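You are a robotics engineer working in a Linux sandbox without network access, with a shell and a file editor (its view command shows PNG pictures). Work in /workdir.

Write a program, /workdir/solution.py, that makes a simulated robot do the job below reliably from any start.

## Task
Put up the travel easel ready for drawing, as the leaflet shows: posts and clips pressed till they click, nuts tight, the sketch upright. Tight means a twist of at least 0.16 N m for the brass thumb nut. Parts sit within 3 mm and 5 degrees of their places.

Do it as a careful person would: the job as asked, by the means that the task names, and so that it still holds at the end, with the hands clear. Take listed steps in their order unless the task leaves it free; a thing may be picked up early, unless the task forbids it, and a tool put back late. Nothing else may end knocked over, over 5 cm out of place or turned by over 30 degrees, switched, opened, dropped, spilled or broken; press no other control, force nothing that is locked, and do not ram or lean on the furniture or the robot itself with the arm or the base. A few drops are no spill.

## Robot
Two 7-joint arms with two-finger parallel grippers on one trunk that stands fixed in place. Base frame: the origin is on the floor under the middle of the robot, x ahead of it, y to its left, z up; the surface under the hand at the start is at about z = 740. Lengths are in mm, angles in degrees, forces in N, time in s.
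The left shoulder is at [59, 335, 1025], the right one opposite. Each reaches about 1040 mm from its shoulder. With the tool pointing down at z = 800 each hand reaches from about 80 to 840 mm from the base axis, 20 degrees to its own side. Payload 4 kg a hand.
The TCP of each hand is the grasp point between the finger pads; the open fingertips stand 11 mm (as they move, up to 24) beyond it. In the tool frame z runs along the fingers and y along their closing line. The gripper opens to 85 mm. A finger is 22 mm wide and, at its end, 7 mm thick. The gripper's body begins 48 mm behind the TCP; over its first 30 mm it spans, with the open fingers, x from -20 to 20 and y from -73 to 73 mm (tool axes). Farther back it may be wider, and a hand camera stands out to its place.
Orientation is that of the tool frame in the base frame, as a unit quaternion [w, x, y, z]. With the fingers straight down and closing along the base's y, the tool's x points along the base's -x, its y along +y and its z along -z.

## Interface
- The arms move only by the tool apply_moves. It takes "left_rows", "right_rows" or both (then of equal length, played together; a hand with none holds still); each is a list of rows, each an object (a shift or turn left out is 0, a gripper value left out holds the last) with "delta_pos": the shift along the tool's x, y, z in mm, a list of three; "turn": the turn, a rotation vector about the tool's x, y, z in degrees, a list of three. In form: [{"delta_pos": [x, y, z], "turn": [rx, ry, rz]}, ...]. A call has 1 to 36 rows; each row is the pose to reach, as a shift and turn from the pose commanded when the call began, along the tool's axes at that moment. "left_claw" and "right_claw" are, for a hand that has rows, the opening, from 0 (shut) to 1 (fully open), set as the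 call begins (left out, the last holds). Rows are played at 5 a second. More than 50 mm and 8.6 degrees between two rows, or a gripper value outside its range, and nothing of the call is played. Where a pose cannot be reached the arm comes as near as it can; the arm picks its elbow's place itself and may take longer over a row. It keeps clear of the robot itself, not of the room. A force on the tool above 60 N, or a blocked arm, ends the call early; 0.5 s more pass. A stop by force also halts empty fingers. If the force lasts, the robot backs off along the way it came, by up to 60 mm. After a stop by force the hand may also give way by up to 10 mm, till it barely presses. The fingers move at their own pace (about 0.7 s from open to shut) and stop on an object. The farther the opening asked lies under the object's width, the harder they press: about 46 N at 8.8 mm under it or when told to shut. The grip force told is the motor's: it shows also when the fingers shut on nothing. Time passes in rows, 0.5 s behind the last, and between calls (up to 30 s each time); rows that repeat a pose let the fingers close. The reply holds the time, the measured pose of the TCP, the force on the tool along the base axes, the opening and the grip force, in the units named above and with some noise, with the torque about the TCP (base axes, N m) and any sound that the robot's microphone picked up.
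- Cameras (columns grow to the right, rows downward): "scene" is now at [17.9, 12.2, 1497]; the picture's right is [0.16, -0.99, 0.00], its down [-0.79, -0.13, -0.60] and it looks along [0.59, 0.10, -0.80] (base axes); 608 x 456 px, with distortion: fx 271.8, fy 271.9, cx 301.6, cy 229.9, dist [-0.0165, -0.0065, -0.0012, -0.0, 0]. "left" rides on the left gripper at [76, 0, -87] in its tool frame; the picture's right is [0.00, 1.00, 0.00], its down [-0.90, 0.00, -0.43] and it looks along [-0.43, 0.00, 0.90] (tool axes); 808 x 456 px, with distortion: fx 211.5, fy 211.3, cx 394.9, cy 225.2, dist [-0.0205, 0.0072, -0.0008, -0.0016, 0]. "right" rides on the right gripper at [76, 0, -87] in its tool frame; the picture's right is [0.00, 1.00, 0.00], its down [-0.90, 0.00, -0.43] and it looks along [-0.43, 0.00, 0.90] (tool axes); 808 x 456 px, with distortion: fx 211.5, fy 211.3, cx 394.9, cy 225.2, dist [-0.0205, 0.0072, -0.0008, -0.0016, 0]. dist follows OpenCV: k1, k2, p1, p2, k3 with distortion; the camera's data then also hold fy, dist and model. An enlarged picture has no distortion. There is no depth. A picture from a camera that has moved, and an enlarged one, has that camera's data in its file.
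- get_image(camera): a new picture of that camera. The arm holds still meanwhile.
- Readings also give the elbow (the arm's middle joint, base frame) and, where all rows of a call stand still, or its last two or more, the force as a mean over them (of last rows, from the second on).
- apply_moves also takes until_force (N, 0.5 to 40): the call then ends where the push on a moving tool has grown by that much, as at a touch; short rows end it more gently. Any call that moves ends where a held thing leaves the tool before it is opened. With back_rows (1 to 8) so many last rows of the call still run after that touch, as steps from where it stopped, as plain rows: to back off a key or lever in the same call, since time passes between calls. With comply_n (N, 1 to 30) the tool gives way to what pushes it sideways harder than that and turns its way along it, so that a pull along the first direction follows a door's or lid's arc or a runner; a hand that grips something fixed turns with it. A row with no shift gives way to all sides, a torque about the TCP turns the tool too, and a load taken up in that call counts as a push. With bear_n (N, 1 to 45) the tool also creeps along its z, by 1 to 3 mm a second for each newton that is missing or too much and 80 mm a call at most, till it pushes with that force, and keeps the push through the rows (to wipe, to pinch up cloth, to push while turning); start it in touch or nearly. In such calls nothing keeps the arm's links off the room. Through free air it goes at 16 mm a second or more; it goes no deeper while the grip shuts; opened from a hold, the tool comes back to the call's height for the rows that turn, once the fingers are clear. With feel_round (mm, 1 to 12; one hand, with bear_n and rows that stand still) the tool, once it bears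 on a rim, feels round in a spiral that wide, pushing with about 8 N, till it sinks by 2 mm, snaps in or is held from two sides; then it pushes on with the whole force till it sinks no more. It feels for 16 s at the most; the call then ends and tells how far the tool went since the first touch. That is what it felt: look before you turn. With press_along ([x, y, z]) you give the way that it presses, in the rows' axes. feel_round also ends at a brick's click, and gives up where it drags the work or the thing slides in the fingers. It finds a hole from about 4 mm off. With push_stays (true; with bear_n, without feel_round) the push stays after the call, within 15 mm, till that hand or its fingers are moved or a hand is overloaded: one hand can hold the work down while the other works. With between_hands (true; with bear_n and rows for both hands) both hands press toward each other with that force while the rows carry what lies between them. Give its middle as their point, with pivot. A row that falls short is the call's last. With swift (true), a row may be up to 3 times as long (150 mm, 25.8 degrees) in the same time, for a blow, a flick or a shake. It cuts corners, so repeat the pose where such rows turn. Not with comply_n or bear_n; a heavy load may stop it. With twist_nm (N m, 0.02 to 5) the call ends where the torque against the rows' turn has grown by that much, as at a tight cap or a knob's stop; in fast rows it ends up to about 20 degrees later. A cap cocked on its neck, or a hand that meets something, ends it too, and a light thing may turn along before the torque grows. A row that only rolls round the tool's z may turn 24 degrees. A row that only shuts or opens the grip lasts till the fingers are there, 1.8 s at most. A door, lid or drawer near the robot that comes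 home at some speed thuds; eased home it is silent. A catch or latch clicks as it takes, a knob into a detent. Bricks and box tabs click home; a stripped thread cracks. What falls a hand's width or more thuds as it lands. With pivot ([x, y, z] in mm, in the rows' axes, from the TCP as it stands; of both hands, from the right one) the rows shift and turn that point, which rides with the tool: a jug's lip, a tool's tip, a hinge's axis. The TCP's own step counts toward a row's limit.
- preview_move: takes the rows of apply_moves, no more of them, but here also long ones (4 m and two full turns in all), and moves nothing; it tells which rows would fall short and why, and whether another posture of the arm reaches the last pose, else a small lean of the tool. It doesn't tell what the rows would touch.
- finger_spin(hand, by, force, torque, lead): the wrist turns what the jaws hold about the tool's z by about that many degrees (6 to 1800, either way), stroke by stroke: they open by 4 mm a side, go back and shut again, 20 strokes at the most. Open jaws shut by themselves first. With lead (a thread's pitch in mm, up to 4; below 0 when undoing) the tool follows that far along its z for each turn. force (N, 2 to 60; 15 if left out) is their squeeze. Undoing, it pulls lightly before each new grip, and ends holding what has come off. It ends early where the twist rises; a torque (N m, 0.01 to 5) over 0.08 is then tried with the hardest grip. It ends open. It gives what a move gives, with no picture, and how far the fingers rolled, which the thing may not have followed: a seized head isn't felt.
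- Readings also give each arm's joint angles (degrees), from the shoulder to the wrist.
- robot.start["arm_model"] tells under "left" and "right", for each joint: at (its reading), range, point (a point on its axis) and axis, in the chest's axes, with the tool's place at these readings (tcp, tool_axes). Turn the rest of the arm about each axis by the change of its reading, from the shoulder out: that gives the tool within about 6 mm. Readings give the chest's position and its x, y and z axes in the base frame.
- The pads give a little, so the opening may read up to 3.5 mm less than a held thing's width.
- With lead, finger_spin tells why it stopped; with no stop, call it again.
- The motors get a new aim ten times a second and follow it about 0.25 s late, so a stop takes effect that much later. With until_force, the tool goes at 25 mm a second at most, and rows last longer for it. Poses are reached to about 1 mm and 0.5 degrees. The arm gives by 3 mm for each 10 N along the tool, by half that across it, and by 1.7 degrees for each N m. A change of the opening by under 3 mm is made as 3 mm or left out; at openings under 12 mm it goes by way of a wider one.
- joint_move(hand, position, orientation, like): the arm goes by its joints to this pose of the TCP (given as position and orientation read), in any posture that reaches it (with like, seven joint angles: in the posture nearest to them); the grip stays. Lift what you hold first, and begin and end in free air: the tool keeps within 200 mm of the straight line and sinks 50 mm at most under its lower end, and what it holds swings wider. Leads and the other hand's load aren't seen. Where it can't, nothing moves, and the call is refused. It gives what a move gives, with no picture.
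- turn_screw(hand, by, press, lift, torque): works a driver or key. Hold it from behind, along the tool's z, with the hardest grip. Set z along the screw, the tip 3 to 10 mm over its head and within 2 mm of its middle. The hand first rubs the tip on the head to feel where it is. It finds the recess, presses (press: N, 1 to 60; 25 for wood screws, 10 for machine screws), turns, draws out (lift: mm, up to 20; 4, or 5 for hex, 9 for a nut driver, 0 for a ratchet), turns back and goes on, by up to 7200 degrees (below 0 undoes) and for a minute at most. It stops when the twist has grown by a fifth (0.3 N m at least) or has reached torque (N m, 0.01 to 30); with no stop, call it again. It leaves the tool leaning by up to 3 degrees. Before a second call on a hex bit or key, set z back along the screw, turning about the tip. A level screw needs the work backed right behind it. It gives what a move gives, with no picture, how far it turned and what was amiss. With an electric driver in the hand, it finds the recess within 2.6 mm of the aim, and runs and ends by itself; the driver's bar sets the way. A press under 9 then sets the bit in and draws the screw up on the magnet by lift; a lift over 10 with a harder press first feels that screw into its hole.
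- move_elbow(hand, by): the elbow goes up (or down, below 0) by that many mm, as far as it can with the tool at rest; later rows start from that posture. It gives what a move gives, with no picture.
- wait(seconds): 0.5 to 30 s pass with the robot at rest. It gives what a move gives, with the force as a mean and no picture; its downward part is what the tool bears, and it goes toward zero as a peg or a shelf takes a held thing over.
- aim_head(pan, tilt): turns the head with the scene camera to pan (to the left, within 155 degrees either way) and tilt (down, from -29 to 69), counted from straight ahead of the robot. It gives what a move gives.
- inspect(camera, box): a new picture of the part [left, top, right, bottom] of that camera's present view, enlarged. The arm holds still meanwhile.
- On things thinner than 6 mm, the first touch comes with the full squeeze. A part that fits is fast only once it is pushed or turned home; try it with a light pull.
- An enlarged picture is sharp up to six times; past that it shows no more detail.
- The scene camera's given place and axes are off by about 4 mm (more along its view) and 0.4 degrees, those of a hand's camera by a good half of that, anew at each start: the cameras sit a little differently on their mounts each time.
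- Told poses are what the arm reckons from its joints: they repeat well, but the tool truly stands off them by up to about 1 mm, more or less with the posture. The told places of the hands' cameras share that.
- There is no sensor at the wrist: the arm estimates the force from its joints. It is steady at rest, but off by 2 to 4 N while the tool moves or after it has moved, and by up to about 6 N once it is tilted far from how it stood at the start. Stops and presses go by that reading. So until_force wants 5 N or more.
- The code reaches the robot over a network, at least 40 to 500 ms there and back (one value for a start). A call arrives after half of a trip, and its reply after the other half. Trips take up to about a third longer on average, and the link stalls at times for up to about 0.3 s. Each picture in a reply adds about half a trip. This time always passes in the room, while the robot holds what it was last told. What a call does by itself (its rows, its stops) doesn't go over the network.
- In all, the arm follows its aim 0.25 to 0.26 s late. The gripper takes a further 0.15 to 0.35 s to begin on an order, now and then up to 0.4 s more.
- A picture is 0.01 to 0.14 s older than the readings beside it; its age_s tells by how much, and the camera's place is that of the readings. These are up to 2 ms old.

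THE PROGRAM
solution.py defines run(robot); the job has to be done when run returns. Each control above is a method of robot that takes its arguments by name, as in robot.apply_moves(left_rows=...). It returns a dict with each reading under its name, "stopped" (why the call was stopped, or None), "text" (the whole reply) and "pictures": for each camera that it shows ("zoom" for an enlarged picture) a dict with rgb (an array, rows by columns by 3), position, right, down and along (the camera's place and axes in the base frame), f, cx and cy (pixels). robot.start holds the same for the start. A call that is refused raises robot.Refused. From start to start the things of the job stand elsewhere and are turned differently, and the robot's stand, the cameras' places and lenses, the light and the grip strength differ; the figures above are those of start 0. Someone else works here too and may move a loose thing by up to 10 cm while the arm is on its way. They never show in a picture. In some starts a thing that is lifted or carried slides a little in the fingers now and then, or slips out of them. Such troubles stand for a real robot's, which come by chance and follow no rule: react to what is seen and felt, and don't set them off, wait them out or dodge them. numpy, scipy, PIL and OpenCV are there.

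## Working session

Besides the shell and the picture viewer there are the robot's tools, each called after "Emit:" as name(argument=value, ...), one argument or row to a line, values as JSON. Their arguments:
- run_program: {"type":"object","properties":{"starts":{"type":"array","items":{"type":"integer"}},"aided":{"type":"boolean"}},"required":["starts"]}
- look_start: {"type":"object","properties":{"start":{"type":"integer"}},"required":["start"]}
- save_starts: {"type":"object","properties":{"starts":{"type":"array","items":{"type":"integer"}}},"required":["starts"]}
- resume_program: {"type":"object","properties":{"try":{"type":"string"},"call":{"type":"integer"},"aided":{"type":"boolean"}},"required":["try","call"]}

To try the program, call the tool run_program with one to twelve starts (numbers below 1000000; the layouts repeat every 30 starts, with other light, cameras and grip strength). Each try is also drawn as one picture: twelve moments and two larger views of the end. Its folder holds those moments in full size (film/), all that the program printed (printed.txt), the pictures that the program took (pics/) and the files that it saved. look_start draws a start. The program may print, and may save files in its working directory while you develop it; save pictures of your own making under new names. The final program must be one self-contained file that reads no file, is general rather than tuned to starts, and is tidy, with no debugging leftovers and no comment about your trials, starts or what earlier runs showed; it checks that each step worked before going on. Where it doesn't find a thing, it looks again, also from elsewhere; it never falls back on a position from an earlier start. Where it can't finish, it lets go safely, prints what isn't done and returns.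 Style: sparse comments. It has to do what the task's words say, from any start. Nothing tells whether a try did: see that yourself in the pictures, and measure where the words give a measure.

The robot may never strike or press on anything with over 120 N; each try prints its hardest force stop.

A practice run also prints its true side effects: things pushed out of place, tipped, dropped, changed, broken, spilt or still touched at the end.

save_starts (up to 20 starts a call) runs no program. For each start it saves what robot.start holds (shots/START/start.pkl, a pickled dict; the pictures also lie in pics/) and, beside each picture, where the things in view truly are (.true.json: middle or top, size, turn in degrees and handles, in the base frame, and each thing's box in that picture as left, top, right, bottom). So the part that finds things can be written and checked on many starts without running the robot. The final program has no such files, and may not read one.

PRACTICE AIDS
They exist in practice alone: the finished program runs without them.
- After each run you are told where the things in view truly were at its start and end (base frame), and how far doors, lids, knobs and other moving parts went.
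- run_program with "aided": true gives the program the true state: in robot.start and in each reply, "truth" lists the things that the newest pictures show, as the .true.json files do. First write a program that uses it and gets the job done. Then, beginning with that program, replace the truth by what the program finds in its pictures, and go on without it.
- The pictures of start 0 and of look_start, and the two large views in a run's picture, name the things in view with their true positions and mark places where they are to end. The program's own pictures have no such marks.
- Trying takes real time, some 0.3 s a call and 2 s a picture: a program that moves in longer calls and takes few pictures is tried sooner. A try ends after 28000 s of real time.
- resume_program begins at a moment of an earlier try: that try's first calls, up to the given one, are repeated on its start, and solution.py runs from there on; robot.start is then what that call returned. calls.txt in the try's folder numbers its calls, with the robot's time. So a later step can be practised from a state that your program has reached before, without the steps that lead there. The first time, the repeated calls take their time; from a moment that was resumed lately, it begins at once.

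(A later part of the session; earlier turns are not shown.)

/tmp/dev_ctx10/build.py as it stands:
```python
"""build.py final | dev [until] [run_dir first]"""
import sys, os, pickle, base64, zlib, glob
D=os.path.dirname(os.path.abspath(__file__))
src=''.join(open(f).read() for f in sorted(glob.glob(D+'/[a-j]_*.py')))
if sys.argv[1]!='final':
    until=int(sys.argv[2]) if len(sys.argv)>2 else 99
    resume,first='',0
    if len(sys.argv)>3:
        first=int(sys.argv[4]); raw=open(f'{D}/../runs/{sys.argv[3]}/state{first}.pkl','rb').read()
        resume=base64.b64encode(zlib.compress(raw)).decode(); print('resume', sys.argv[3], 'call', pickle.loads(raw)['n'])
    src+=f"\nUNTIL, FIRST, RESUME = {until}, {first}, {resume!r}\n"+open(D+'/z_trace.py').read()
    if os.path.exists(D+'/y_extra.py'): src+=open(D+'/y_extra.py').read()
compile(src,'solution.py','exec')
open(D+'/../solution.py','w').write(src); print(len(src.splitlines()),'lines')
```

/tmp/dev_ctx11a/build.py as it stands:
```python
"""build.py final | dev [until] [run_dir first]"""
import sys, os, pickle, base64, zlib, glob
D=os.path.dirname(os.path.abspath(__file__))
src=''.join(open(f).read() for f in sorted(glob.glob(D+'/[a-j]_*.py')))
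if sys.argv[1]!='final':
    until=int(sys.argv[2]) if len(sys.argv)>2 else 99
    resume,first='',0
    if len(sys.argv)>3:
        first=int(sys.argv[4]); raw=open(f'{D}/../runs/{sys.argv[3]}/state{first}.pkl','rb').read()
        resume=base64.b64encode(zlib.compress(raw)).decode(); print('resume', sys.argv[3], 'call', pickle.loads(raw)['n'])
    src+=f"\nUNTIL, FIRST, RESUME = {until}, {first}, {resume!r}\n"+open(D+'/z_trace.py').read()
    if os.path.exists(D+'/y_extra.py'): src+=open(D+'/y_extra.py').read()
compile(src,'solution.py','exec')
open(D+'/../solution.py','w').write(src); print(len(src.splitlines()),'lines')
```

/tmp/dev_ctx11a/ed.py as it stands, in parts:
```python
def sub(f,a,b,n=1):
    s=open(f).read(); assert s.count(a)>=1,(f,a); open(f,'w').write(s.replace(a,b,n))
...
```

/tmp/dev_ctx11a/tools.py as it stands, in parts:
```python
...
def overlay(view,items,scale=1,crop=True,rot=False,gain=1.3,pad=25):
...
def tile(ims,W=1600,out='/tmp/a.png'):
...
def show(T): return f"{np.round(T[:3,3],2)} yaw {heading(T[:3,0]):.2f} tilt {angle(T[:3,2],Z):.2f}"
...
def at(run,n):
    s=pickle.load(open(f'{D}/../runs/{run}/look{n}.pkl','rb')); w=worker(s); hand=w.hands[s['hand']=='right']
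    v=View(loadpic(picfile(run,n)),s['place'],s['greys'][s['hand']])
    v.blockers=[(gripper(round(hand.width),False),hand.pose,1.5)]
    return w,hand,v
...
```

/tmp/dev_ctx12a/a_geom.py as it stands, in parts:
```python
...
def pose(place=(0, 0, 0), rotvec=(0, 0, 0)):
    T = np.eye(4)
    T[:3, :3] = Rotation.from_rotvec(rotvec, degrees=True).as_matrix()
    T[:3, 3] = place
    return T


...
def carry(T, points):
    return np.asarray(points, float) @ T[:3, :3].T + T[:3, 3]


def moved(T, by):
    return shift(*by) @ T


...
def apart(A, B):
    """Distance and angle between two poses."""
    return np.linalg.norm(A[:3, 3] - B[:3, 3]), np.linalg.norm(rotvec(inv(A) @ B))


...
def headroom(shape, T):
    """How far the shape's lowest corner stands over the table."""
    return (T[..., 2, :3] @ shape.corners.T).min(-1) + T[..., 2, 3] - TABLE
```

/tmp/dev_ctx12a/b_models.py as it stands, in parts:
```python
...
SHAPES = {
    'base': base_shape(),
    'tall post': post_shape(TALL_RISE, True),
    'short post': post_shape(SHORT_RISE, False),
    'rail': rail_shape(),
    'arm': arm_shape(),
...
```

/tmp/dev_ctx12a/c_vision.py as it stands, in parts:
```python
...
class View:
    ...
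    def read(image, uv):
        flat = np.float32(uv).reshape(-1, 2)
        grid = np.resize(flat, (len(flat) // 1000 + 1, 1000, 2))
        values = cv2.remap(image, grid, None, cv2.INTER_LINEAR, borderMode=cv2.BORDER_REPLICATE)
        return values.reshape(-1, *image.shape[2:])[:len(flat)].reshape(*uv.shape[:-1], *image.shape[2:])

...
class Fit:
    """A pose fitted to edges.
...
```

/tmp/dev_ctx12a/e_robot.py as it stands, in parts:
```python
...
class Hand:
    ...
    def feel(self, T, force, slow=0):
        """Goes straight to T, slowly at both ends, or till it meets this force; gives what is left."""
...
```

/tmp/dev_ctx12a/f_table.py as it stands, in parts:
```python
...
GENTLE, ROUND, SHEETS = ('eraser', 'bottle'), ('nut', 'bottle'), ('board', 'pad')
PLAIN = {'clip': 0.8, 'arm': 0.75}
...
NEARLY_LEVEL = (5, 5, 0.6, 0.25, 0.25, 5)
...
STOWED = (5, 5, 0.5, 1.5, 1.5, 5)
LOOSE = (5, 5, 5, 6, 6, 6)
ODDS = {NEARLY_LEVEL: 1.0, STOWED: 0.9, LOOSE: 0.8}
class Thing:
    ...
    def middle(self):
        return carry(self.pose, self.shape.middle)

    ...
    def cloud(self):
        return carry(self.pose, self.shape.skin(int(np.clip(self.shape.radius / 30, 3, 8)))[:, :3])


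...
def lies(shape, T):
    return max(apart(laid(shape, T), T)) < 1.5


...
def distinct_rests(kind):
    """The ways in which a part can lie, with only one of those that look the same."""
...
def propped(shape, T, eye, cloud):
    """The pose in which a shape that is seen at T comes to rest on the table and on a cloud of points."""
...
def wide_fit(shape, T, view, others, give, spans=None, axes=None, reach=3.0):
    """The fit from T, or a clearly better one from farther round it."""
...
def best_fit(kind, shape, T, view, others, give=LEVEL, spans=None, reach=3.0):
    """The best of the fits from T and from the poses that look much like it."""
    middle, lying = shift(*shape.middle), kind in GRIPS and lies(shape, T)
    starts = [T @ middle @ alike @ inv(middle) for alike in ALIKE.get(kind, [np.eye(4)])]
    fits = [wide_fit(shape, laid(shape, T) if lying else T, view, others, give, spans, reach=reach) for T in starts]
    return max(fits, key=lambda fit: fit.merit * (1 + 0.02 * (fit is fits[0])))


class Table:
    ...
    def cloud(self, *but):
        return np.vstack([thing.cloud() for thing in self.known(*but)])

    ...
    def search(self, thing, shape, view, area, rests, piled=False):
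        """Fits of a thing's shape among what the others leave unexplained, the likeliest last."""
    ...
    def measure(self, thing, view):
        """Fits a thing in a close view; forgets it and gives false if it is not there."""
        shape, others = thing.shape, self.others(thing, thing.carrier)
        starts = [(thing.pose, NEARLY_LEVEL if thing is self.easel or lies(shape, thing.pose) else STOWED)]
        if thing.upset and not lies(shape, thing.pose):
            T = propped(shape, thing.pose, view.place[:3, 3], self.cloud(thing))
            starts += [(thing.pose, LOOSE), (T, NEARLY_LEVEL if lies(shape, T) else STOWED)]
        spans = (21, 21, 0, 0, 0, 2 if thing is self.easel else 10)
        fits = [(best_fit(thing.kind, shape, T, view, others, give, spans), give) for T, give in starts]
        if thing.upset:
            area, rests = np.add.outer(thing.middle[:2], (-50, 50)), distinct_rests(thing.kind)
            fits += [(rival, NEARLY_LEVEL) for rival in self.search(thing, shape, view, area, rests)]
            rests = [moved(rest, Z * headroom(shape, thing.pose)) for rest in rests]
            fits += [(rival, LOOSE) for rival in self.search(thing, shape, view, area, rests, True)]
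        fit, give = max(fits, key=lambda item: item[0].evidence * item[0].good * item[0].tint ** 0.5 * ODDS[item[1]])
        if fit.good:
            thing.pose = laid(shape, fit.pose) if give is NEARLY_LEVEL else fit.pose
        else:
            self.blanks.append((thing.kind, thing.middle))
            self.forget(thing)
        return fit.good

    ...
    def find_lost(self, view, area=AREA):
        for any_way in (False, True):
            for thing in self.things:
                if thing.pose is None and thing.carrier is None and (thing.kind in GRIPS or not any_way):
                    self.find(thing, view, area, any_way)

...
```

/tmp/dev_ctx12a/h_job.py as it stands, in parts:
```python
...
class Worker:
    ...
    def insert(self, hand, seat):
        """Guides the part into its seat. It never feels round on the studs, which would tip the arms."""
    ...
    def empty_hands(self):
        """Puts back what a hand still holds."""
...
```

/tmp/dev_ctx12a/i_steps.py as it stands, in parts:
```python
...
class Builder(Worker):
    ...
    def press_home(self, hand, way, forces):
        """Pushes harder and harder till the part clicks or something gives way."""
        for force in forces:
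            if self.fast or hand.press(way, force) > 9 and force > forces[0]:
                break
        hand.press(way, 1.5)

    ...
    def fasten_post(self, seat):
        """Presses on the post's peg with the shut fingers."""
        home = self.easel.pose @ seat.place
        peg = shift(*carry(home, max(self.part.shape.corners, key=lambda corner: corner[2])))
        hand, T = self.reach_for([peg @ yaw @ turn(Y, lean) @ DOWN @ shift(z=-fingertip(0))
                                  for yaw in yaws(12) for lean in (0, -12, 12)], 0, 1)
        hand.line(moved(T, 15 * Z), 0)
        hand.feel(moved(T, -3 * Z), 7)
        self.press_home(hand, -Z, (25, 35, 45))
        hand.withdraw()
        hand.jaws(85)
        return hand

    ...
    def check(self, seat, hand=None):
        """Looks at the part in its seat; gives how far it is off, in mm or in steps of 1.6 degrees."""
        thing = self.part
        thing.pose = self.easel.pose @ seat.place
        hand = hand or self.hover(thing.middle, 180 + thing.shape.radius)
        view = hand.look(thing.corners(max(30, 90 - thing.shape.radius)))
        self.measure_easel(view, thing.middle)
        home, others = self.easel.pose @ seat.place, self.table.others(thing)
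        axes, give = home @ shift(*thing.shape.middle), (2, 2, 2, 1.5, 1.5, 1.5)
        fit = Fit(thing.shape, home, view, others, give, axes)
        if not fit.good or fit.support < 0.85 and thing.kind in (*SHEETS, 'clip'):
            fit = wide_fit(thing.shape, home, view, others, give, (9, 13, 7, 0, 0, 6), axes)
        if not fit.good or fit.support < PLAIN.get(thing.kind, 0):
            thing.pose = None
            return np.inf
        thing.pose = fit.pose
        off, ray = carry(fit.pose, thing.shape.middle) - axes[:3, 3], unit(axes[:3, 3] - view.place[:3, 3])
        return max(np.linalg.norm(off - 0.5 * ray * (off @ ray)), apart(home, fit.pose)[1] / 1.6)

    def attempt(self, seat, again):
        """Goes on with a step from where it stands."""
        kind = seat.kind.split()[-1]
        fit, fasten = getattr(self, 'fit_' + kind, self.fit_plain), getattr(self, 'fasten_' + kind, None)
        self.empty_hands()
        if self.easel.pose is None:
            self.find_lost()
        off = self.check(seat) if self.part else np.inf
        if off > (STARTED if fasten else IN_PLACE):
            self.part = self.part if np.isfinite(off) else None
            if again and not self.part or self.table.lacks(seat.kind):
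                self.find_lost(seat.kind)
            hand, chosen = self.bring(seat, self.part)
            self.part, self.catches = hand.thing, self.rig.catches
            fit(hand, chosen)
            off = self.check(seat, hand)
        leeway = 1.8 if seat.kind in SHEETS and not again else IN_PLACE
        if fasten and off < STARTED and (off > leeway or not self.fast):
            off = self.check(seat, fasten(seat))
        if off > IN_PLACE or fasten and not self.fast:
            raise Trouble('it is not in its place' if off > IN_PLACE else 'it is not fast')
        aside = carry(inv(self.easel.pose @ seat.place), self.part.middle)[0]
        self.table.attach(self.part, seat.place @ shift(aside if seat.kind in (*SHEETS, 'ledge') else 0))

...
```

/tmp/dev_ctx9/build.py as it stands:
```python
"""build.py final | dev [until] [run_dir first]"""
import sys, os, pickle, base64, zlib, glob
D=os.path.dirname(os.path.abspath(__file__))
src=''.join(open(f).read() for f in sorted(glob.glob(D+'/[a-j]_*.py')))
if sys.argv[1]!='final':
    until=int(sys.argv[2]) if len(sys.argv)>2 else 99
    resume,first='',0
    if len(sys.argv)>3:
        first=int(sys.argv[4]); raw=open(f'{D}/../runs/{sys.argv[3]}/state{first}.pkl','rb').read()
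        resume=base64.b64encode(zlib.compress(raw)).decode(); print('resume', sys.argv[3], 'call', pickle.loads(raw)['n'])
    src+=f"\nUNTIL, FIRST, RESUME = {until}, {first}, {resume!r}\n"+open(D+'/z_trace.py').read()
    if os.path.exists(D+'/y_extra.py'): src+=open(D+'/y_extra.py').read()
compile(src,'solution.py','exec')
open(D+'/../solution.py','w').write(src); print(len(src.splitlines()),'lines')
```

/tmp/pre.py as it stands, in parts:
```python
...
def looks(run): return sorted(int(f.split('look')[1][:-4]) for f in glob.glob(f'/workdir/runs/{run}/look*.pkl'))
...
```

```bash
cd /workdir/dev; cat e_robot.py g_plan.py; cat tools.py /tmp/pre.py
```

```text
# ---------------------------------------------------------------- the arms

UPPER_ARM, FOREARM, WRIST = 420.8, 314.3, 309.5
DOWN = turn(Y, 180)
HOVER = 70.0


class Rig:
    """The robot's calls and its latest readings. Catches are clicks heard and nuts come tight."""

    def __init__(self, robot):
        self.robot, self.last = robot, robot.start
        self.lenses = robot.start['pictures']
        self.greys = {name: table_grey(picture) for name, picture in self.lenses.items()}
        self.catches = 0

    def call(self, method, **arguments):
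        try:
            reply = getattr(self.robot, method)(**arguments)
        except self.robot.Refused as refusal:
            raise Trouble(f'{method} was refused: {refusal}')
        if 'left_position' in reply:
            self.last = reply
        self.catches += bool(re.search(r'heard.*(snap|click)|rose to the torque', reply['text']))
        return reply

    def enlarge(self, camera, middle, zoom):
        size = np.array(self.lenses[camera]['rgb'].shape[1::-1])
        half = size / 2 / np.clip(zoom, 1.01, 6)
        middle = np.clip(middle, half, size - half)
        corners = np.r_[middle - half, middle + half].round().astype(int)
        return self.call('inspect', camera=camera, box=corners.tolist())['pictures']['zoom']


class Hand:
    def __init__(self, rig, name):
        self.rig, self.name = rig, name
        self.side = 1 if name == 'left' else -1
        self.shoulder = np.add(rig.last['chest position'], (59, 335.3 * self.side, 0))
        self.home = pose((400, 570 * self.side, 1030), Z * (180 + 9 * self.side)) @ DOWN
        self.mount = MOUNT
        self.thing = self.held = None
        self.idle_force = np.zeros(3)

    def reading(self, name):
        return self.rig.last[f'{self.name}_{name}']

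    @property
    def pose(self):
        w, x, y, z = self.reading('orientation')
        return pose(self.reading('position'), Rotation.from_quat([x, y, z, w]).as_rotvec(degrees=True))

    @property
    def width(self):
        return self.reading('width')

    def posture(self, T):
        """Stretch of the arm, lean of the upper arm, bend of the wrist and roll of the last joint."""
        z = T[..., :3, 2]
        line = T[..., :3, 3] - WRIST * z - self.shoulder
        stretch, way = np.linalg.norm(line, axis=-1, keepdims=True), unit(line)
        along = (UPPER_ARM ** 2 - FOREARM ** 2 + stretch ** 2) / (2 * stretch)
        elbow = way * along + unit(Z - way * way[..., 2:]) * np.sqrt(np.maximum(UPPER_ARM ** 2 - along ** 2, 0))
        axis = np.cross(line - elbow, z)
        roll = np.degrees(np.arctan2((axis * T[..., :3, 0]).sum(-1), -(axis * T[..., :3, 1]).sum(-1)))
        return stretch[..., 0], angle(way, Z) - angle(way, elbow), angle(line - elbow, z), -roll * self.side

    def strain(self, T):
        """A cost that grows toward the limits of the arm and of the room, and is infinite beyond them."""
        stretch, lean, bend, roll = self.posture(T)
        wrist = T[..., :3, 3] - WRIST * T[..., :3, 2]
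        aside = np.abs(wrist[..., 1])
        trunk = np.hypot(np.maximum(wrist[..., 0], 0), np.maximum(aside - 330, 0))
        other = np.hypot(wrist[..., 0] - 120, wrist[..., 1] + self.shoulder[1])
        shares = np.array([ramp(stretch, 680, 727), ramp(stretch, 380, 290), ramp(lean, 18, 3), ramp(bend, 95, 112),
                           0.7 * ramp(bend, 25, 5), ramp(np.abs(roll), 120, 165),
                           ramp(trunk, 260, 125), ramp(aside, 610, 690), 0.9 * ramp(other, 200, 90)])
        return np.where(shares.max(0) < 1, 2 * (shares ** 2).sum(0), np.inf)

    def within_reach(self, T, lean=3):
        """The pose, shifted level till the arm is neither stretched nor its upper half near upright."""
        line = T[:3, 3] - WRIST * T[:3, 2] - self.shoulder
        out, elbow = np.hypot(*line[:2]), carry(turn(Y, lean), Z * UPPER_ARM)
        near, far, beyond = np.sqrt(np.maximum(np.square([290, 727, FOREARM]) - (line[2] - [0, 0, elbow[2]]) ** 2, 0))
        return moved(T, np.r_[line[:2], 0] * (np.clip(out, max(near, elbow[0] + beyond), far) / out - 1))

    @property
    def flipped(self):
        """Whether the shoulder or the wrist is bent the other way than usual."""
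        joints = self.reading('joint angles')
        return joints[1] < 3 or abs(joints[4]) > 120 or joints[5] < -15

    def drifted(self, limit):
        """Whether the arm has left its usual posture, with the elbow up, by more than this angle."""
        return self.flipped or abs(self.reading('joint angles')[2]) > limit

    def rows(self, poses):
        rows, back, last = [], inv(self.pose), np.zeros(3)
        for T in poses:
            short = rotvec(back @ T)
            last = min(short, short - 360 * unit(short), key=lambda way: np.linalg.norm(way - last))
            rows.append({'delta_pos': (back @ T)[:3, 3].tolist(), 'turn': last.tolist()})
        return rows

    def reaches(self, poses):
        rows = self.rows(poses[::-(len(poses) // 36 + 1)][::-1])
        return 'short' not in self.rig.call('preview_move', **{f'{self.name}_rows': rows})['text']

    def move(self, poses, width=None, **how):
        """One call through the poses."""
        if width is not None:
            how[f'{self.name}_claw'] = float(np.clip(width / 85, 0, 1))
        reply = self.rig.call('apply_moves', **{f'{self.name}_rows': self.rows(poses)}, **how)
        if self.thing and 'left the tool' in reply['text']:
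            lost, self.thing = self.thing, None
            lost.upset = True
            if lies(lost.shape, lost.last):
                lost.last = laid(lost.shape, self.pose @ self.held)
            raise Trouble(f'the {lost.kind} slipped out')
        return reply

    def follow(self, poses, width=None):
        """Goes through the poses in free air."""
        for start in range(0, len(poses), 20):
            part = poses[start:start + 20]
            stopped = self.move(part + part[-1:], width)['stopped']
            if not stopped and 2.5 < apart(self.pose, part[-1])[0] < 30:
                stopped = self.move(blend(self.pose, part[-1], 10) + part[-1:])['stopped']
            self.idle_force = np.array(self.reading('wrist_force'))
            distance, twist = apart(self.pose, part[-1])
            if stopped or distance > 8 or twist > 4:
                raise Trouble(f'the {self.name} hand stopped short: {stopped}')

    def line(self, T, width=None, step=30):
        self.follow(blend(self.pose, T, step), width)

    def feel(self, T, force, slow=0):
        """Goes straight to T, slowly at both ends, or till it meets this force; gives what is left."""
        start = self.pose
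        length = np.linalg.norm(T[:3, 3] - start[:3, 3])
        marks = [0]
        while marks[-1] < length:
            gentle = marks[-1] < slow or marks[-1] > length - 10
            marks.append(min(marks[-1] + (1.5 if gentle else max(4, length / 18)), length))
        poses = []
        for mark in marks[1:] + marks[-1:]:
            poses.append(start @ pose(rotvec=rotvec(inv(start) @ T) * min(mark / 8, mark / length + 0.5, 1)))
            poses[-1][:3, 3] += (T[:3, 3] - start[:3, 3]) * mark / length
        self.move(poses, until_force=force)
        return (T[:3, 3] - self.pose[:3, 3]) @ unit(T[:3, 3] - start[:3, 3])

    def press(self, way, force, **how):
        """Pushes one way with this force and keeps the push; gives how far the hand went."""
        start = self.pose
        self.move([start] * 6, bear_n=float(np.clip(force - self.idle_force @ way, 1, 45)),
                  press_along=(way @ start[:3, :3]).tolist(), **how)
        return (self.pose - start)[:3, 3] @ way

    def withdraw(self):
        self.line(self.within_reach(self.pose @ shift(z=-HOVER)), step=15)

    def untangle(self, T):
        """Goes to a pose by the joints, into the usual posture; false if there is no such way."""
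        x, y, z, w = Rotation.from_matrix(T[:3, :3]).as_quat()
        with contextlib.suppress(Trouble):
            self.rig.call('joint_move', hand=self.name, position=T[:3, 3].tolist(), orientation=[w, x, y, z],
                          like=[-35, 20, 0, 88, 0, 72, 26])
        return apart(self.pose, T)[0] < 15

    def jaws(self, width):
        return self.move([self.pose], width)

    def look(self, points):
        """An enlarged picture of the points."""
        place, lens = self.pose @ self.mount, self.rig.lenses[self.name]
        size = np.array(lens['rgb'].shape[1::-1])
        seen = carry(inv(place), points)
        uv = np.clip(lens['f'] * seen[:, :2] / np.maximum(seen[:, 2:], 1) + (lens['cx'], lens['cy']), 0, size)
        picture = self.rig.enlarge(self.name, (uv.min(0) + uv.max(0)) / 2, (size / (np.ptp(uv, axis=0) + 16)).min())
        view = View(picture, place, self.rig.greys[self.name])
        view.blockers = [(gripper(round(self.width), False), self.pose, 1.5)]
        return view

    def calibrate(self):
        """Finds how the camera sits on the hand from the open fingers in its picture."""
        pads = open_pads()
        view = self.look(carry(self.pose, np.vstack([pads.corners, pads.corners + 15 * Z])))
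        view.place, view.blockers, T = MOUNT, [], np.eye(4)
        for reach in (7, 1.5):
            fit = Fit(pads, T, view, give=(4, 4, 4, 0.25, 0.25, 0.25), axes=MOUNT, reach=reach)
            T = fit.pose
        self.mount = inv(T) @ MOUNT
        return fit.support > 0.7


# ---------------------------------------------------------------- choosing grips and ways

GAP, SEATED = 14.0, 2.8
# These parts slide home by themselves when they are let go this far short of their seats.
SLIDING = {'ledge': 20.0, 'nut': SEATED, 'board': 8.0, 'pad': 8.0}


class Seat:
    """A place for a part on the easel.

    The part goes in by depth, against the direction out, and is let go at the pose release.
    Where the hand has more to do after that, it must also reach its grip on the pose sequel.
    """

    def __init__(self, name, kind, place, depth, out=None, release=None, sequel=None):
        self.name, self.kind, self.place, self.depth, self.sequel = name, kind, place, depth, sequel
        self.out = place[:3, 2] if out is None else out
        self.release = place if release is None else release

    def turned(self, T):
        return Seat(self.name, self.kind, self.place @ T, self.depth, self.out, self.release @ T, self.sequel)


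POSTS = [Seat(f'the {side} {kind}', kind, shift(x, y, DECK), 16)
         for kind, y in (('tall post', POST_Y), ('short post', -POST_Y))
         for side, x in (('left', -POST_X), ('right', POST_X))]


def steady(kind, rest):
    """Whether a part may be left lying so between two grips."""
    up = rest[2, :3]
    if 'post' in kind:
        return abs(up[2]) < 0.5
    if kind == 'clip':
        return abs(up[0]) < 0.5 and up[1] > -0.5
    return up[2] > 0.99 and kind not in SHEETS or kind == 'nut' and up[0] > 0.94


class Surroundings:
    """The room that a hand has while it handles a thing."""

    def __init__(self, table, thing=None):
        sure = [other for other in table.known(thing) if other is table.easel or thing and other is thing.carrier]
        self.sure, self.rough = (np.vstack([np.zeros((1, 3))] + [other.cloud() for other in group])
                                 for group in (sure, table.known(thing, *sure)))
        self.all = np.vstack([self.sure, self.rough])

    def room(self, shape, T):
        return min(gap(shape, T, self.all), headroom(shape, T))

    def opening(self, T, width):
        """How far the hand opens at T: fully, for the camera's sake, if there is room."""
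        return 85 if self.room(gripper(85), T) > 10 else width + SPARE

    def grip_cost(self, T, width):
        """What it costs to close on something at T; infinite where the hand would hit something."""
        shape = gripper(round(width + SPARE))
        T = T @ shift(z=fingertip(width) - fingertip(width + SPARE))
        if headroom(shape, T) < 1.2 or gap(shape, T, self.sure) < 0.8:
            return np.inf
        above = T @ shift(z=-HOVER)
        near = min(gap(shape, T, self.rough), self.room(shape, above))
        return np.inf if near < 1.5 else 5 * ramp(near, 10, 1.5) ** 2 + 3 * (self.opening(above, width) < 85)


def pose_cost(hand, T, lift):
    """What the arm's reach and the camera's view cost at tool poses, hovering and lifted too."""
    lifted = T.copy()
    lifted[..., :3, 3] += lift
    strain = np.maximum.reduce([hand.strain(T), hand.strain(T @ shift(z=-HOVER)), hand.strain(lifted)])
    tilt, slant = angle(T[..., :3, 2], -Z), angle(T[..., :3, :3] @ MOUNT[:3, 2], -Z)
    return np.where(tilt > 66, np.inf, strain + (tilt / 55) ** 2 + 2.5 * ramp(slant, 45, 80) ** 2)


class Plan:
    """The cheapest chain of grips that takes a thing to a goal, set down on the way if need be.

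    Stops are (pose, lift, toll, seat); the starts have an infinite toll, the goals have none. Room is
    checked only for the grips that a chain uses, and the search is repeated till a whole chain has passed.
    """

    def __init__(self, hands, table, thing, stops, failed):
        self.thing, self.grips = thing, GRIPS[thing.kind]
        self.around = Surroundings(table, thing)
        twins = TWINS[thing.kind] if thing.upset and thing.kind in TWINS else [np.eye(4)]
        self.stops = [(thing.pose @ twin, Z * 35, np.inf, None) for twin in twins] + stops
        self.tolls = np.array([toll for _, _, toll, _ in self.stops])
        self.costs = np.full((len(self.stops), len(hands), len(self.grips.poses)), np.inf, np.float32)
        sights = inv(self.grips.poses @ MOUNT)[:, 1:3] @ np.c_[thing.shape.corners, np.ones(len(thing.shape.corners))].T
        for costs, (T, lift, toll, seat) in zip(self.costs, self.stops):
            tools = T @ self.grips.poses
            free = headroom(gripper(round(self.grips.widths.max())), tools) > 1.2
            free &= ~self.grips.makeshift | (seat is None)
            if thing.kind == 'nut' and toll == 0:
                free &= self.grips.leans == 0
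            for k, hand in enumerate(hands):
                costs[k, free] = pose_cost(hand, tools[free], lift)
                if seat and seat.sequel is not None:
                    costs[k] += hand.strain(table.easel.pose @ seat.sequel @ self.grips.poses)
        for hand, grip in failed:
            self.costs[:, hands.index(hand)] += 1.5 * (np.abs(self.grips.poses - grip)[:, :3, :3].max((1, 2)) < 0.1)
        self.costs += self.grips.costs / 2 + 0.8 * (sights.sum(1).min(1) < 0)
        self.checked = set()
        self.cost, self.legs = self.cheapest()
        while not all([self.passes(stop, grip) for *ends, _, grip in self.legs for stop in ends]):
            self.cost, self.legs = self.cheapest()

    def cheapest(self):
        costs = self.costs.reshape(len(self.stops), -1)
        to_go, rounds = np.where(self.tolls == 0, 0, np.inf), []
        for _ in range(4):
            setting = costs + np.float32(to_go + self.tolls)[:, None]
            taking = costs + setting.min(0)
            rounds.append((taking, setting))
            to_go = np.where(self.tolls == 0, 0, taking.min(1))
        stop, legs = to_go[np.isinf(self.tolls)].argmin(), []
        cost = to_go[stop]
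        while self.tolls[stop] > 0 and np.isfinite(cost):
            taking, setting = rounds.pop()
            option = taking[stop].argmin()
            legs.append((stop, setting[:, option].argmin(), *divmod(option, len(self.grips.poses))))
            stop = legs[-1][1]
        return cost, legs

    def room_cost(self, stop, grip):
        return self.around.grip_cost(self.stops[stop][0] @ self.grips.poses[grip], self.grips.widths[grip])

    def passes(self, stop, grip):
        """Whether a grip has all the room it wants; if not, the stop's grips are costed for room, once."""
        T, _, toll, seat = self.stops[stop]
        if seat is None and np.isfinite(toll) and gap(self.thing.shape, T, self.around.all) < 20:
            self.costs[stop] = np.inf
        elif stop in self.checked or self.room_cost(stop, grip) == 0:
            return True
        self.checked.add(stop)
        for other in np.flatnonzero(np.isfinite(self.costs[stop]).any(0)):
            self.costs[stop, :, other] += self.room_cost(stop, other)
        return False


def ways(hand, goal, around, width, floor):
    """Paths to a goal that keep the hand and its load clear and above a floor, the lowest first."""
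    start, shapes = hand.pose, [(gripper(round(width)), np.eye(4))]
    if hand.thing:
        shapes.append((hand.thing.shape, hand.held))
    for level in np.arange(min(start[2, 3], goal[2, 3]), 1200, 22):
        up, over = (hand.within_reach(moved(T, Z * max(level - T[2, 3], 0))) for T in (start, goal))
        options = []
        for laps in (0, 1, -1):
            across = [hand.within_reach(T, 14) for T in blend(up, over, 40, laps=laps)[:-1]] + [over]
            rolls = np.unwrap(hand.posture(np.array([start] + across))[3], period=360)
            rolls += 360 * round((hand.reading('joint angles')[6] - rolls[0]) / 360)
            options.append((abs(rolls[-1]), across))
        across = min(options, key=lambda option: option[0])[1]
        checks = [T for A, B in zip([up] + across, across) for T in blend(A, B, 22, 5)]
        if all(headroom(shape, T @ held) > floor and around.room(shape, T @ held) > 18
               for T in checks for shape, held in shapes):
            yield [T for A, B in zip([start, up] + across, [up] + across + [goal]) for T in blend(A, B, 42, 8.3)
                   if max(apart(A, B)) > 0.3] + [goal]
import sys, os, json, pickle, glob
D=os.path.dirname(os.path.abspath(__file__))
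for f in sorted(os.path.basename(x) for x in glob.glob(D+'/[a-j]_*.py')):
    exec(compile(open(os.path.join(D,f)).read(),f,'exec'))
np.set_printoptions(precision=2,suppress=True,linewidth=160)
def loadpic(f):
    c=json.load(open(f[:-4]+'.json')); c={k:(np.array(v) if isinstance(v,list) else v) for k,v in c.items()}
    c['rgb']=cv2.imread(f)[...,::-1].copy(); return c
def mkview(f,corr=np.eye(4),grey=(118,121,124)):
    c=loadpic(f); v=View(c,frame(c['position'],c['down'],c['along'])@corr,grey); v.rgb=c['rgb']; return v
def overlay(view,items,scale=1,crop=True,rot=False,gain=1.3,pad=25):
    im=np.clip(view.image*120*gain,0,255).astype('u1')[...,::-1].copy() if not hasattr(view,'rgb') else np.clip(view.rgb[...,::-1]*float(gain),0,255).astype('u1')
    im=cv2.resize(im,None,fx=scale,fy=scale,interpolation=cv2.INTER_CUBIC); U=[]
    for k,(sh,T) in enumerate(items):
        rows,outl,*_=visible_edges(view,sh,T,[(s,t,0) for j,(s,t) in enumerate(items) if j!=k])
        uv=(view.project(carry(T,rows[:,:3]))[0]+0.5)*scale-0.5; U.append(uv)
        for p,o in zip(uv,outl): cv2.circle(im,tuple((p*16).astype(int)),12,(0,255,0) if o else (255,0,255),-1,cv2.LINE_AA,4)
    U=np.vstack(U) if U else []
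    if crop and len(U):
        a=np.maximum(U.min(0)-pad,0).astype(int); b=(U.max(0)+pad).astype(int); im=im[a[1]:b[1],a[0]:b[0]]
    return np.ascontiguousarray(im[::-1,::-1]) if rot else im
def tile(ims,W=1600,out='/tmp/a.png'):
    rows=[[]]; w=0
    for i in ims:
        i=i[:,:W]
        if w+i.shape[1]>W: rows.append([]); w=0
        rows[-1].append(i); w+=i.shape[1]+3
    R=[]
    for r in rows:
        if not r: continue
        H=max(i.shape[0] for i in r); m=np.hstack([np.pad(i,((0,H-i.shape[0]+3),(0,3),(0,0))) for i in r])[:,:W]
        R.append(np.pad(m,((0,0),(0,W-m.shape[1]),(0,0))))
    cv2.imwrite(out,np.vstack(R))
def show(T): return f"{np.round(T[:3,3],2)} yaw {heading(T[:3,0]):.2f} tilt {angle(T[:3,2],Z):.2f}"
def survey(s,run='009'):
    d=pickle.load(open(f'../runs/{run}_start{s}/survey.pkl','rb')); v=View(d['p'],camera_pose(d['p']),d['greys']['scene']); return v
COL=dict(wood=(0,110,255),pale=(160,255,255),brass=(0,255,0),blue=(255,0,0),green=(0,120,0),black=(255,0,255),white=(255,255,255),dark=(255,0,255))
def tintmap(v): return np.clip(sum(v.tints[k][...,None]*np.array(COL[k]) for k in v.tints if k in COL),0,255).astype('u1')
_tr=open(os.path.join(D,'z_trace.py')).read()
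exec(_tr[_tr.index('def _restore'):_tr.index('def _dump')])
def worker(s):
    w=Builder.__new__(Builder); rig=w.rig=Rig.__new__(Rig); rig.last,rig.greys=s['last'],s['greys']
    w.hands=[Hand(rig,n) for n in ('left','right')]; w.table=Table(); w.failed=[]; _restore(w,s); return w
def at(run,n):
    s=pickle.load(open(f'{D}/../runs/{run}/look{n}.pkl','rb')); w=worker(s); hand=w.hands[s['hand']=='right']
    v=View(loadpic(picfile(run,n)),s['place'],s['greys'][s['hand']])
    v.blockers=[(gripper(round(hand.width),False),hand.pose,1.5)]
    return w,hand,v
def picfile(run,n):
    calls=[int(l.split()[0]) for l in open(f'{D}/../runs/{run}/calls.txt') if l.split()[-1]=='inspect']
    files=sorted(glob.glob(f'{D}/../runs/{run}/pics/*_zoom.png'),key=lambda f:int(os.path.basename(f).split('_')[0]))
    return files[calls.index(n)-len(calls)]
def resid(view,shape,T,others=(),scale=2,reach=0.9,pad=20,gain=1.3):
    im=cv2.resize(np.clip(view.image*120*gain,0,255).astype('u1')[...,::-1],None,fx=scale,fy=scale,interpolation=cv2.INTER_CUBIC)
    pts,planes,weight,pixel,*_=find_edges(view,shape,T,[(s,a,0.6) for s,a in others],reach)
    P=carry(T,pts); miss=(P*planes[:,:3]).sum(1)+planes[:,3]; uv=(view.project(P)[0]+.5)*scale-.5
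    for p,m,w,px in zip(uv,miss,weight,pixel):
        c=(255,0,0) if w==0 else (0,255,0) if abs(m)<np.hypot(.4,1.2*px) else (0,0,255)
        cv2.circle(im,tuple((p*16).astype(int)),20 if w!=0.35 else 12,c,-1,cv2.LINE_AA,4)
    a=np.maximum(uv.min(0)-pad,0).astype(int); b=(uv.max(0)+pad).astype(int); return im[a[1]:b[1],a[0]:b[0]]
def overviews(run):
    """call numbers of the first picture of each overview"""
    L=[l.split() for l in open(f'{D}/../runs/{run}/calls.txt')]
    return [int(l[0])+1 for l in L if l[-1]=='aim_head']
def overview(run,n,state=0):
    s=pickle.load(open(f'{D}/../runs/{run}/state{state}.pkl','rb'))
    p=stitch([loadpic(picfile(run,n+k)) for k in range(6)])
    return View(p,camera_pose(p)@s['head'],s['greys']['scene'])
exec(open('/workdir/dev/tools.py').read().replace("os.path.dirname(os.path.abspath(__file__))","'/workdir/dev'"))
def looks(run): return sorted(int(f.split('look')[1][:-4]) for f in glob.glob(f'/workdir/runs/{run}/look*.pkl'))
def crop(v,mid,r=22,size=380,items=()):
    uv,d=v.project(mid); h=r*v.f/d; s=size/(2*h)
    M=np.array([[s,0,size/2-s*uv[0]],[0,s,size/2-s*uv[1]]])
    im=cv2.warpAffine(np.clip(v.image*150,0,255).astype('u1')[...,::-1],M,(size,size),flags=cv2.INTER_CUBIC)
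    for sh,T in items:
        rows,outl,*_=visible_edges(v,sh,T,[])
        for p,o in zip(v.project(carry(T,rows[:,:3]))[0]@M[:,:2].T+M[:,2],outl): cv2.circle(im,tuple((p*16).astype(int)),14,(0,255,0) if o else (255,0,255),-1,cv2.LINE_AA,4)
    cv2.putText(im,f'{angle(v.place[:3,3]-mid,Z):.0f}deg {d:.0f}mm',(3,13),0,0.5,(0,255,255),1)
    return im
```

```bash
cd /workdir/dev; cat > /tmp/t170.py <<'EOF'
exec(open('/tmp/pre.py').read())
run='031_start170'
print([n for n in looks(run) if n>400])
for n in (425,428,434,448,452,459):
    w,hand,v=at(run,n)
    clips=[t for t in w.table.things if t.kind=='clip']
    for t in clips:
        if t.pose is not None and t.upset:
            print(n,'prior',show(t.pose),t.middle)
            shape,others=t.shape,w.table.others(t,t.carrier)
            starts=[(t.pose, NEARLY_LEVEL if lies(shape,t.pose) else STOWED)]
            if not lies(shape,t.pose):
                T=propped(shape,t.pose,v.place[:3,3],w.table.cloud(t))
                starts+=[(t.pose,LOOSE),(T,NEARLY_LEVEL if lies(shape,T) else STOWED)]
            fits=[('start',best_fit(t.kind,shape,T,v,others,g,(21,21,0,0,0,10)),g) for T,g in starts]
            area,rests=np.add.outer(t.middle[:2],(-50,50)),distinct_rests(t.kind)
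            fits+=[('lev',r,NEARLY_LEVEL) for r in w.table.search(t,shape,v,area,rests)]
            rests=[moved(r,Z*headroom(shape,t.pose)) for r in rests]
            fits+=[('piled',r,LOOSE) for r in w.table.search(t,shape,v,area,rests,True)]
            for name,f,g in fits:
                print('   ',name,carry(f.pose,shape.middle),f'sup {f.support:.2f} ev {f.evidence:.1f} tint {f.tint:.2f} good {f.good} rank {f.evidence*f.good*f.tint**.5*ODDS[g]:.1f} up {f.pose[2,:3]}')
EOF
python /tmp/t170.py
```

```text
[422, 425, 428, 434, 447, 448, 452, 459, 472, 473, 477, 480, 483, 486, 504, 505, 509, 512, 515, 518, 537, 538, 542, 545, 552, 566, 567, 571, 574, 577, 580, 598, 599, 603, 606, 609, 612, 616, 631, 632, 636, 639, 642, 647, 653, 656, 662]
425 prior [ 337.15 -116.48  741.6 ] yaw -81.70 tilt 90.00 [ 337.15 -116.48  753.2 ]
    start [ 337.8  -116.94  753.05] sup 0.76 ev 125.6 tint 0.90 good True rank 119.0 up [ 0. -1. -0.]
    lev [325.07 -71.24 750.75] sup 0.91 ev 126.4 tint 0.94 good True rank 122.3 up [ 0.  -0.1 -1. ]
428 prior [336.62 -71.36 749.61] yaw 89.38 tilt 174.38 [325.07 -71.24 750.75]
    start [323.92 -55.72 753.35] sup 0.59 ev 92.0 tint 0.99 good True rank 91.8 up [0. 1. 0.]
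434 prior [323.92 -55.72 764.8 ] yaw 90.47 tilt 90.00 [323.92 -55.72 753.2 ]
    start [325.05 -44.34 753.25] sup 0.32 ev 9.6 tint 1.00 good False rank 0.0 up [ 0.  1. -0.]
448 prior [ 336.82 -117.19  741.6 ] yaw 98.58 tilt 90.00 [ 336.82 -117.19  753.2 ]
    start [ 337.17 -116.59  753.25] sup 0.97 ev 256.8 tint 0.86 good True rank 237.9 up [ 0. -1.  0.]
    lev [ 337.19 -116.59  753.2 ] sup 0.97 ev 260.4 tint 0.86 good True rank 241.1 up [ 0. -1.  0.]
    lev [ 337.2 -116.6  753.2] sup 0.97 ev 258.0 tint 0.86 good True rank 239.6 up [-0. -1. -0.]
    lev [ 337.19 -116.58  753.2 ] sup 0.97 ev 259.2 tint 0.86 good True rank 240.1 up [ 0. -1.  0.]
452 prior [ 337.19 -116.59  741.6 ] yaw 98.47 tilt 90.00 [ 337.19 -116.59  753.2 ]
    start [ 337.8  -116.85  753.16] sup 0.78 ev 133.2 tint 0.92 good True rank 127.4 up [-0. -1.  0.]
    lev [325.27 -71.45 753.2 ] sup 0.90 ev 135.2 tint 0.97 good True rank 133.0 up [0. 1. 0.]
459 prior [325.27 -71.45 764.8 ] yaw 89.21 tilt 90.00 [325.27 -71.45 753.2 ]
    start [ 338.89 -113.38  754.42] sup 0.42 ev 133.6 tint 0.89 good False rank 0.0 up [-0. -1.  0.]
```

```bash
cd /workdir/dev; cat > /tmp/t170b.py <<'EOF'
exec(open('/tmp/pre.py').read())
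run='031_start170'
ims=[]
for n in (425,452):
    w,hand,v=at(run,n)
    t=[t for t in w.table.things if t.kind=='clip' and t.upset and t.pose is not None][0]
    shape,others=t.shape,w.table.others(t,t.carrier)
    area,rests=np.add.outer(t.middle[:2],(-50,50)),distinct_rests(t.kind)
    r=w.table.search(t,shape,v,area,rests)[-1]
    f=best_fit(t.kind,shape,t.pose,v,others,NEARLY_LEVEL,(21,21,0,0,0,10))
    ims.append(overlay(v,[(shape,r.pose),(shape,f.pose)],1,crop=False))
    print(v.place[:3,3])
tile(ims,1620)
EOF
python /tmp/t170b.py
```

```text
[492.14 -94.47 866.99]
[491.55 -94.91 868.12]
```

View /tmp/a.png

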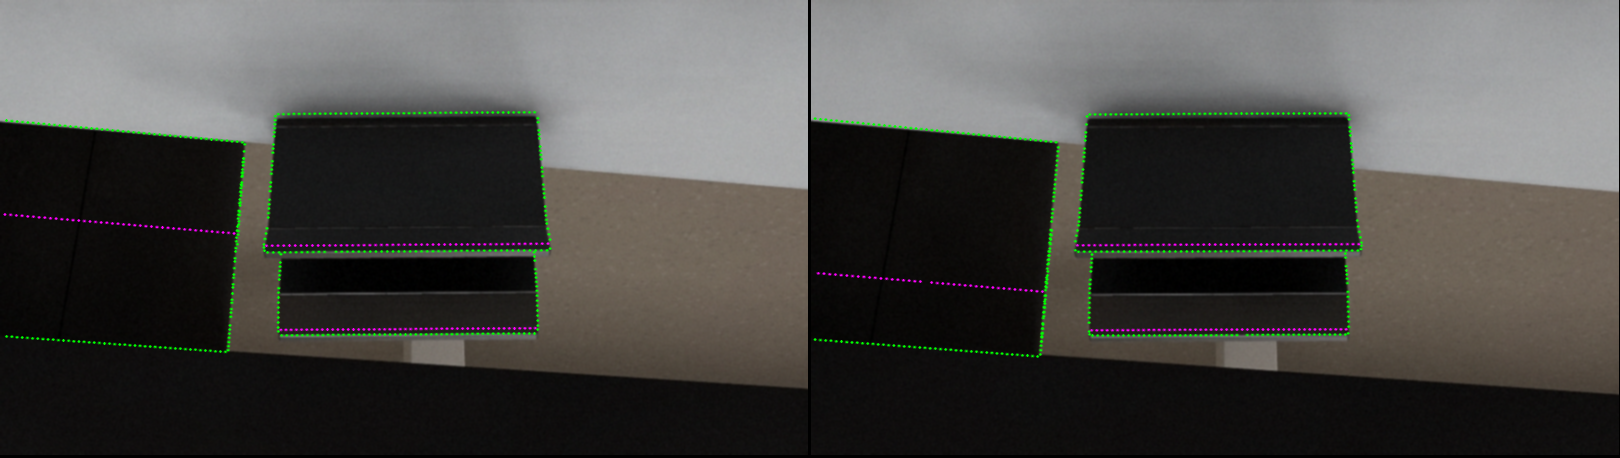

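```bash
cd /workdir/dev; cat ed.py; cat > /tmp/e1.py <<'EOF'
import sys; sys.path.insert(0,'/workdir/dev')
from ed import *
sub('f_table.py',"""        fit, give = max(fits, key=lambda item: item[0].evidence * item[0].good * item[0].tint ** 0.5 * ODDS[item[1]])
""","""
        def odds(fit, give):
            astray = np.linalg.norm(carry(fit.pose, shape.middle) - thing.middle) / shape.radius
            return fit.good * fit.evidence * fit.tint ** 0.5 * ODDS[give] / (1 + 0.2 * astray ** 2)

        fit, give = max(fits, key=lambda item: odds(*item))
""")
sub('i_steps.py',"""        fit = Fit(thing.shape, home, view, others, give, axes)
        if not fit.good or fit.support < 0.85 and thing.kind in (*SHEETS, 'clip'):
            fit = wide_fit(thing.shape, home, view, others, give, (9, 13, 7, 0, 0, 6), axes)
        if not fit.good or fit.support < PLAIN.get(thing.kind, 0):
""","""        fit, least = Fit(thing.shape, home, view, others, give, axes), 0
        if not fit.good or fit.support < 0.85 and thing.kind in (*SHEETS, 'clip'):
            fit = wide_fit(thing.shape, home, view, others, give, (9, 13, 7, 0, 0, 6), axes)
            least = 0 if thing.kind in SHEETS else 0.72
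        if not fit.good or fit.support < PLAIN.get(thing.kind, least):
""")
sub('i_steps.py',"""        hand.feel(moved(T, -3 * Z), 7)
        self.press_home(hand, -Z, (25, 35, 45))
""","""        if hand.feel(moved(T, -7 * Z), 7) > 1:
            self.press_home(hand, -Z, (25, 35, 45))
""")
sub('i_steps.py',"""        self.empty_hands()
        if self.easel.pose is None:
            self.find_lost()
""","""        self.empty_hands()
        if self.easel.pose is None:
            self.find_lost()
        if self.part and self.part.pose is None and self.distance(seat) > 110 + self.part.shape.radius:
            self.part = None
""")
sub('i_steps.py',"""    def attempt(self, seat, again):
""","""    def distance(self, seat):
        return min(apart(hand.pose, self.easel.pose @ seat.place)[0] for hand in self.hands)

    def attempt(self, seat, again):
""")
EOF
python /tmp/e1.py; sed -i 's/ODDS\[g\]:.1f}/ODDS[g]:.1f}/' /tmp/t170.py; python - <<'EOF'
exec(open('/tmp/pre.py').read())
for k,s in SHAPES.items(): print(k, round(s.radius), s.middle)
run='031_start170'
for n in (425,452):
    w,hand,v=at(run,n)
    t=[t for t in w.table.things if t.kind=='clip' and t.upset and t.pose is not None][0]
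    print(w.table.measure(t,v), t.middle)
EOF
```

```text
def sub(f,a,b,n=1):
    s=open(f).read(); assert s.count(a)>=1,(f,a); open(f,'w').write(s.replace(a,b,n))
def between(f,a,b,new):
    s=open(f).read(); i=s.index(a); j=s.index(b,i) if b else len(s); open(f,'w').write(s[:i]+new+s[j:])
base 187 [36.  0. 11.]
tall post 60 [ 0.    0.   43.76]
short post 29 [ 0.    0.   12.05]
rail 134 [0. 0. 6.]
arm 97 [ 0.  3. 22.]
ledge 142 [ 0.  -1.  12.5]
nut 13 [0.  0.  6.5]
board 161 [ 0.  78.5 -1. ]
pad 129 [ 0.  74.   4.5]
clip 27 [  0.  -11.6   0. ]
bottle 38 [ 0.  0. 36.]
eraser 24 [ 0.  0. 13.]
pencil 86 [ 0.  0. -0.]
holder 99 [ 0.  0. 10.]
cradle 53 [0.  0.  9.5]
rack 89 [  0. -30.  14.]
leaflet 264 [  0.    88.7  132.85]
True [ 337.8  -116.94  753.2 ]
True [ 337.8  -116.85  753.2 ]
```

```bash
cd /workdir/dev; ls y_extra.py 2>/dev/null; python build.py dev && timeout 500 python dry.py ../runs/028_start120 2>&1 | tail -5; rm -rf /tmp/dev_ctx13a; cp -r /workdir/dev /tmp/dev_ctx13a; df -h /workdir | tail -1
```

```text
2192 lines
../runs/028_start120 1 0 3 4 1 1 0 2 1 0 3 1 7' 7' 0 0 0 | j [ 79  86  80 123  95 104 128] minJ2 11 jm 4 short 0 22s 
/dev/vda        252G  6.2G   75G   8% /
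```

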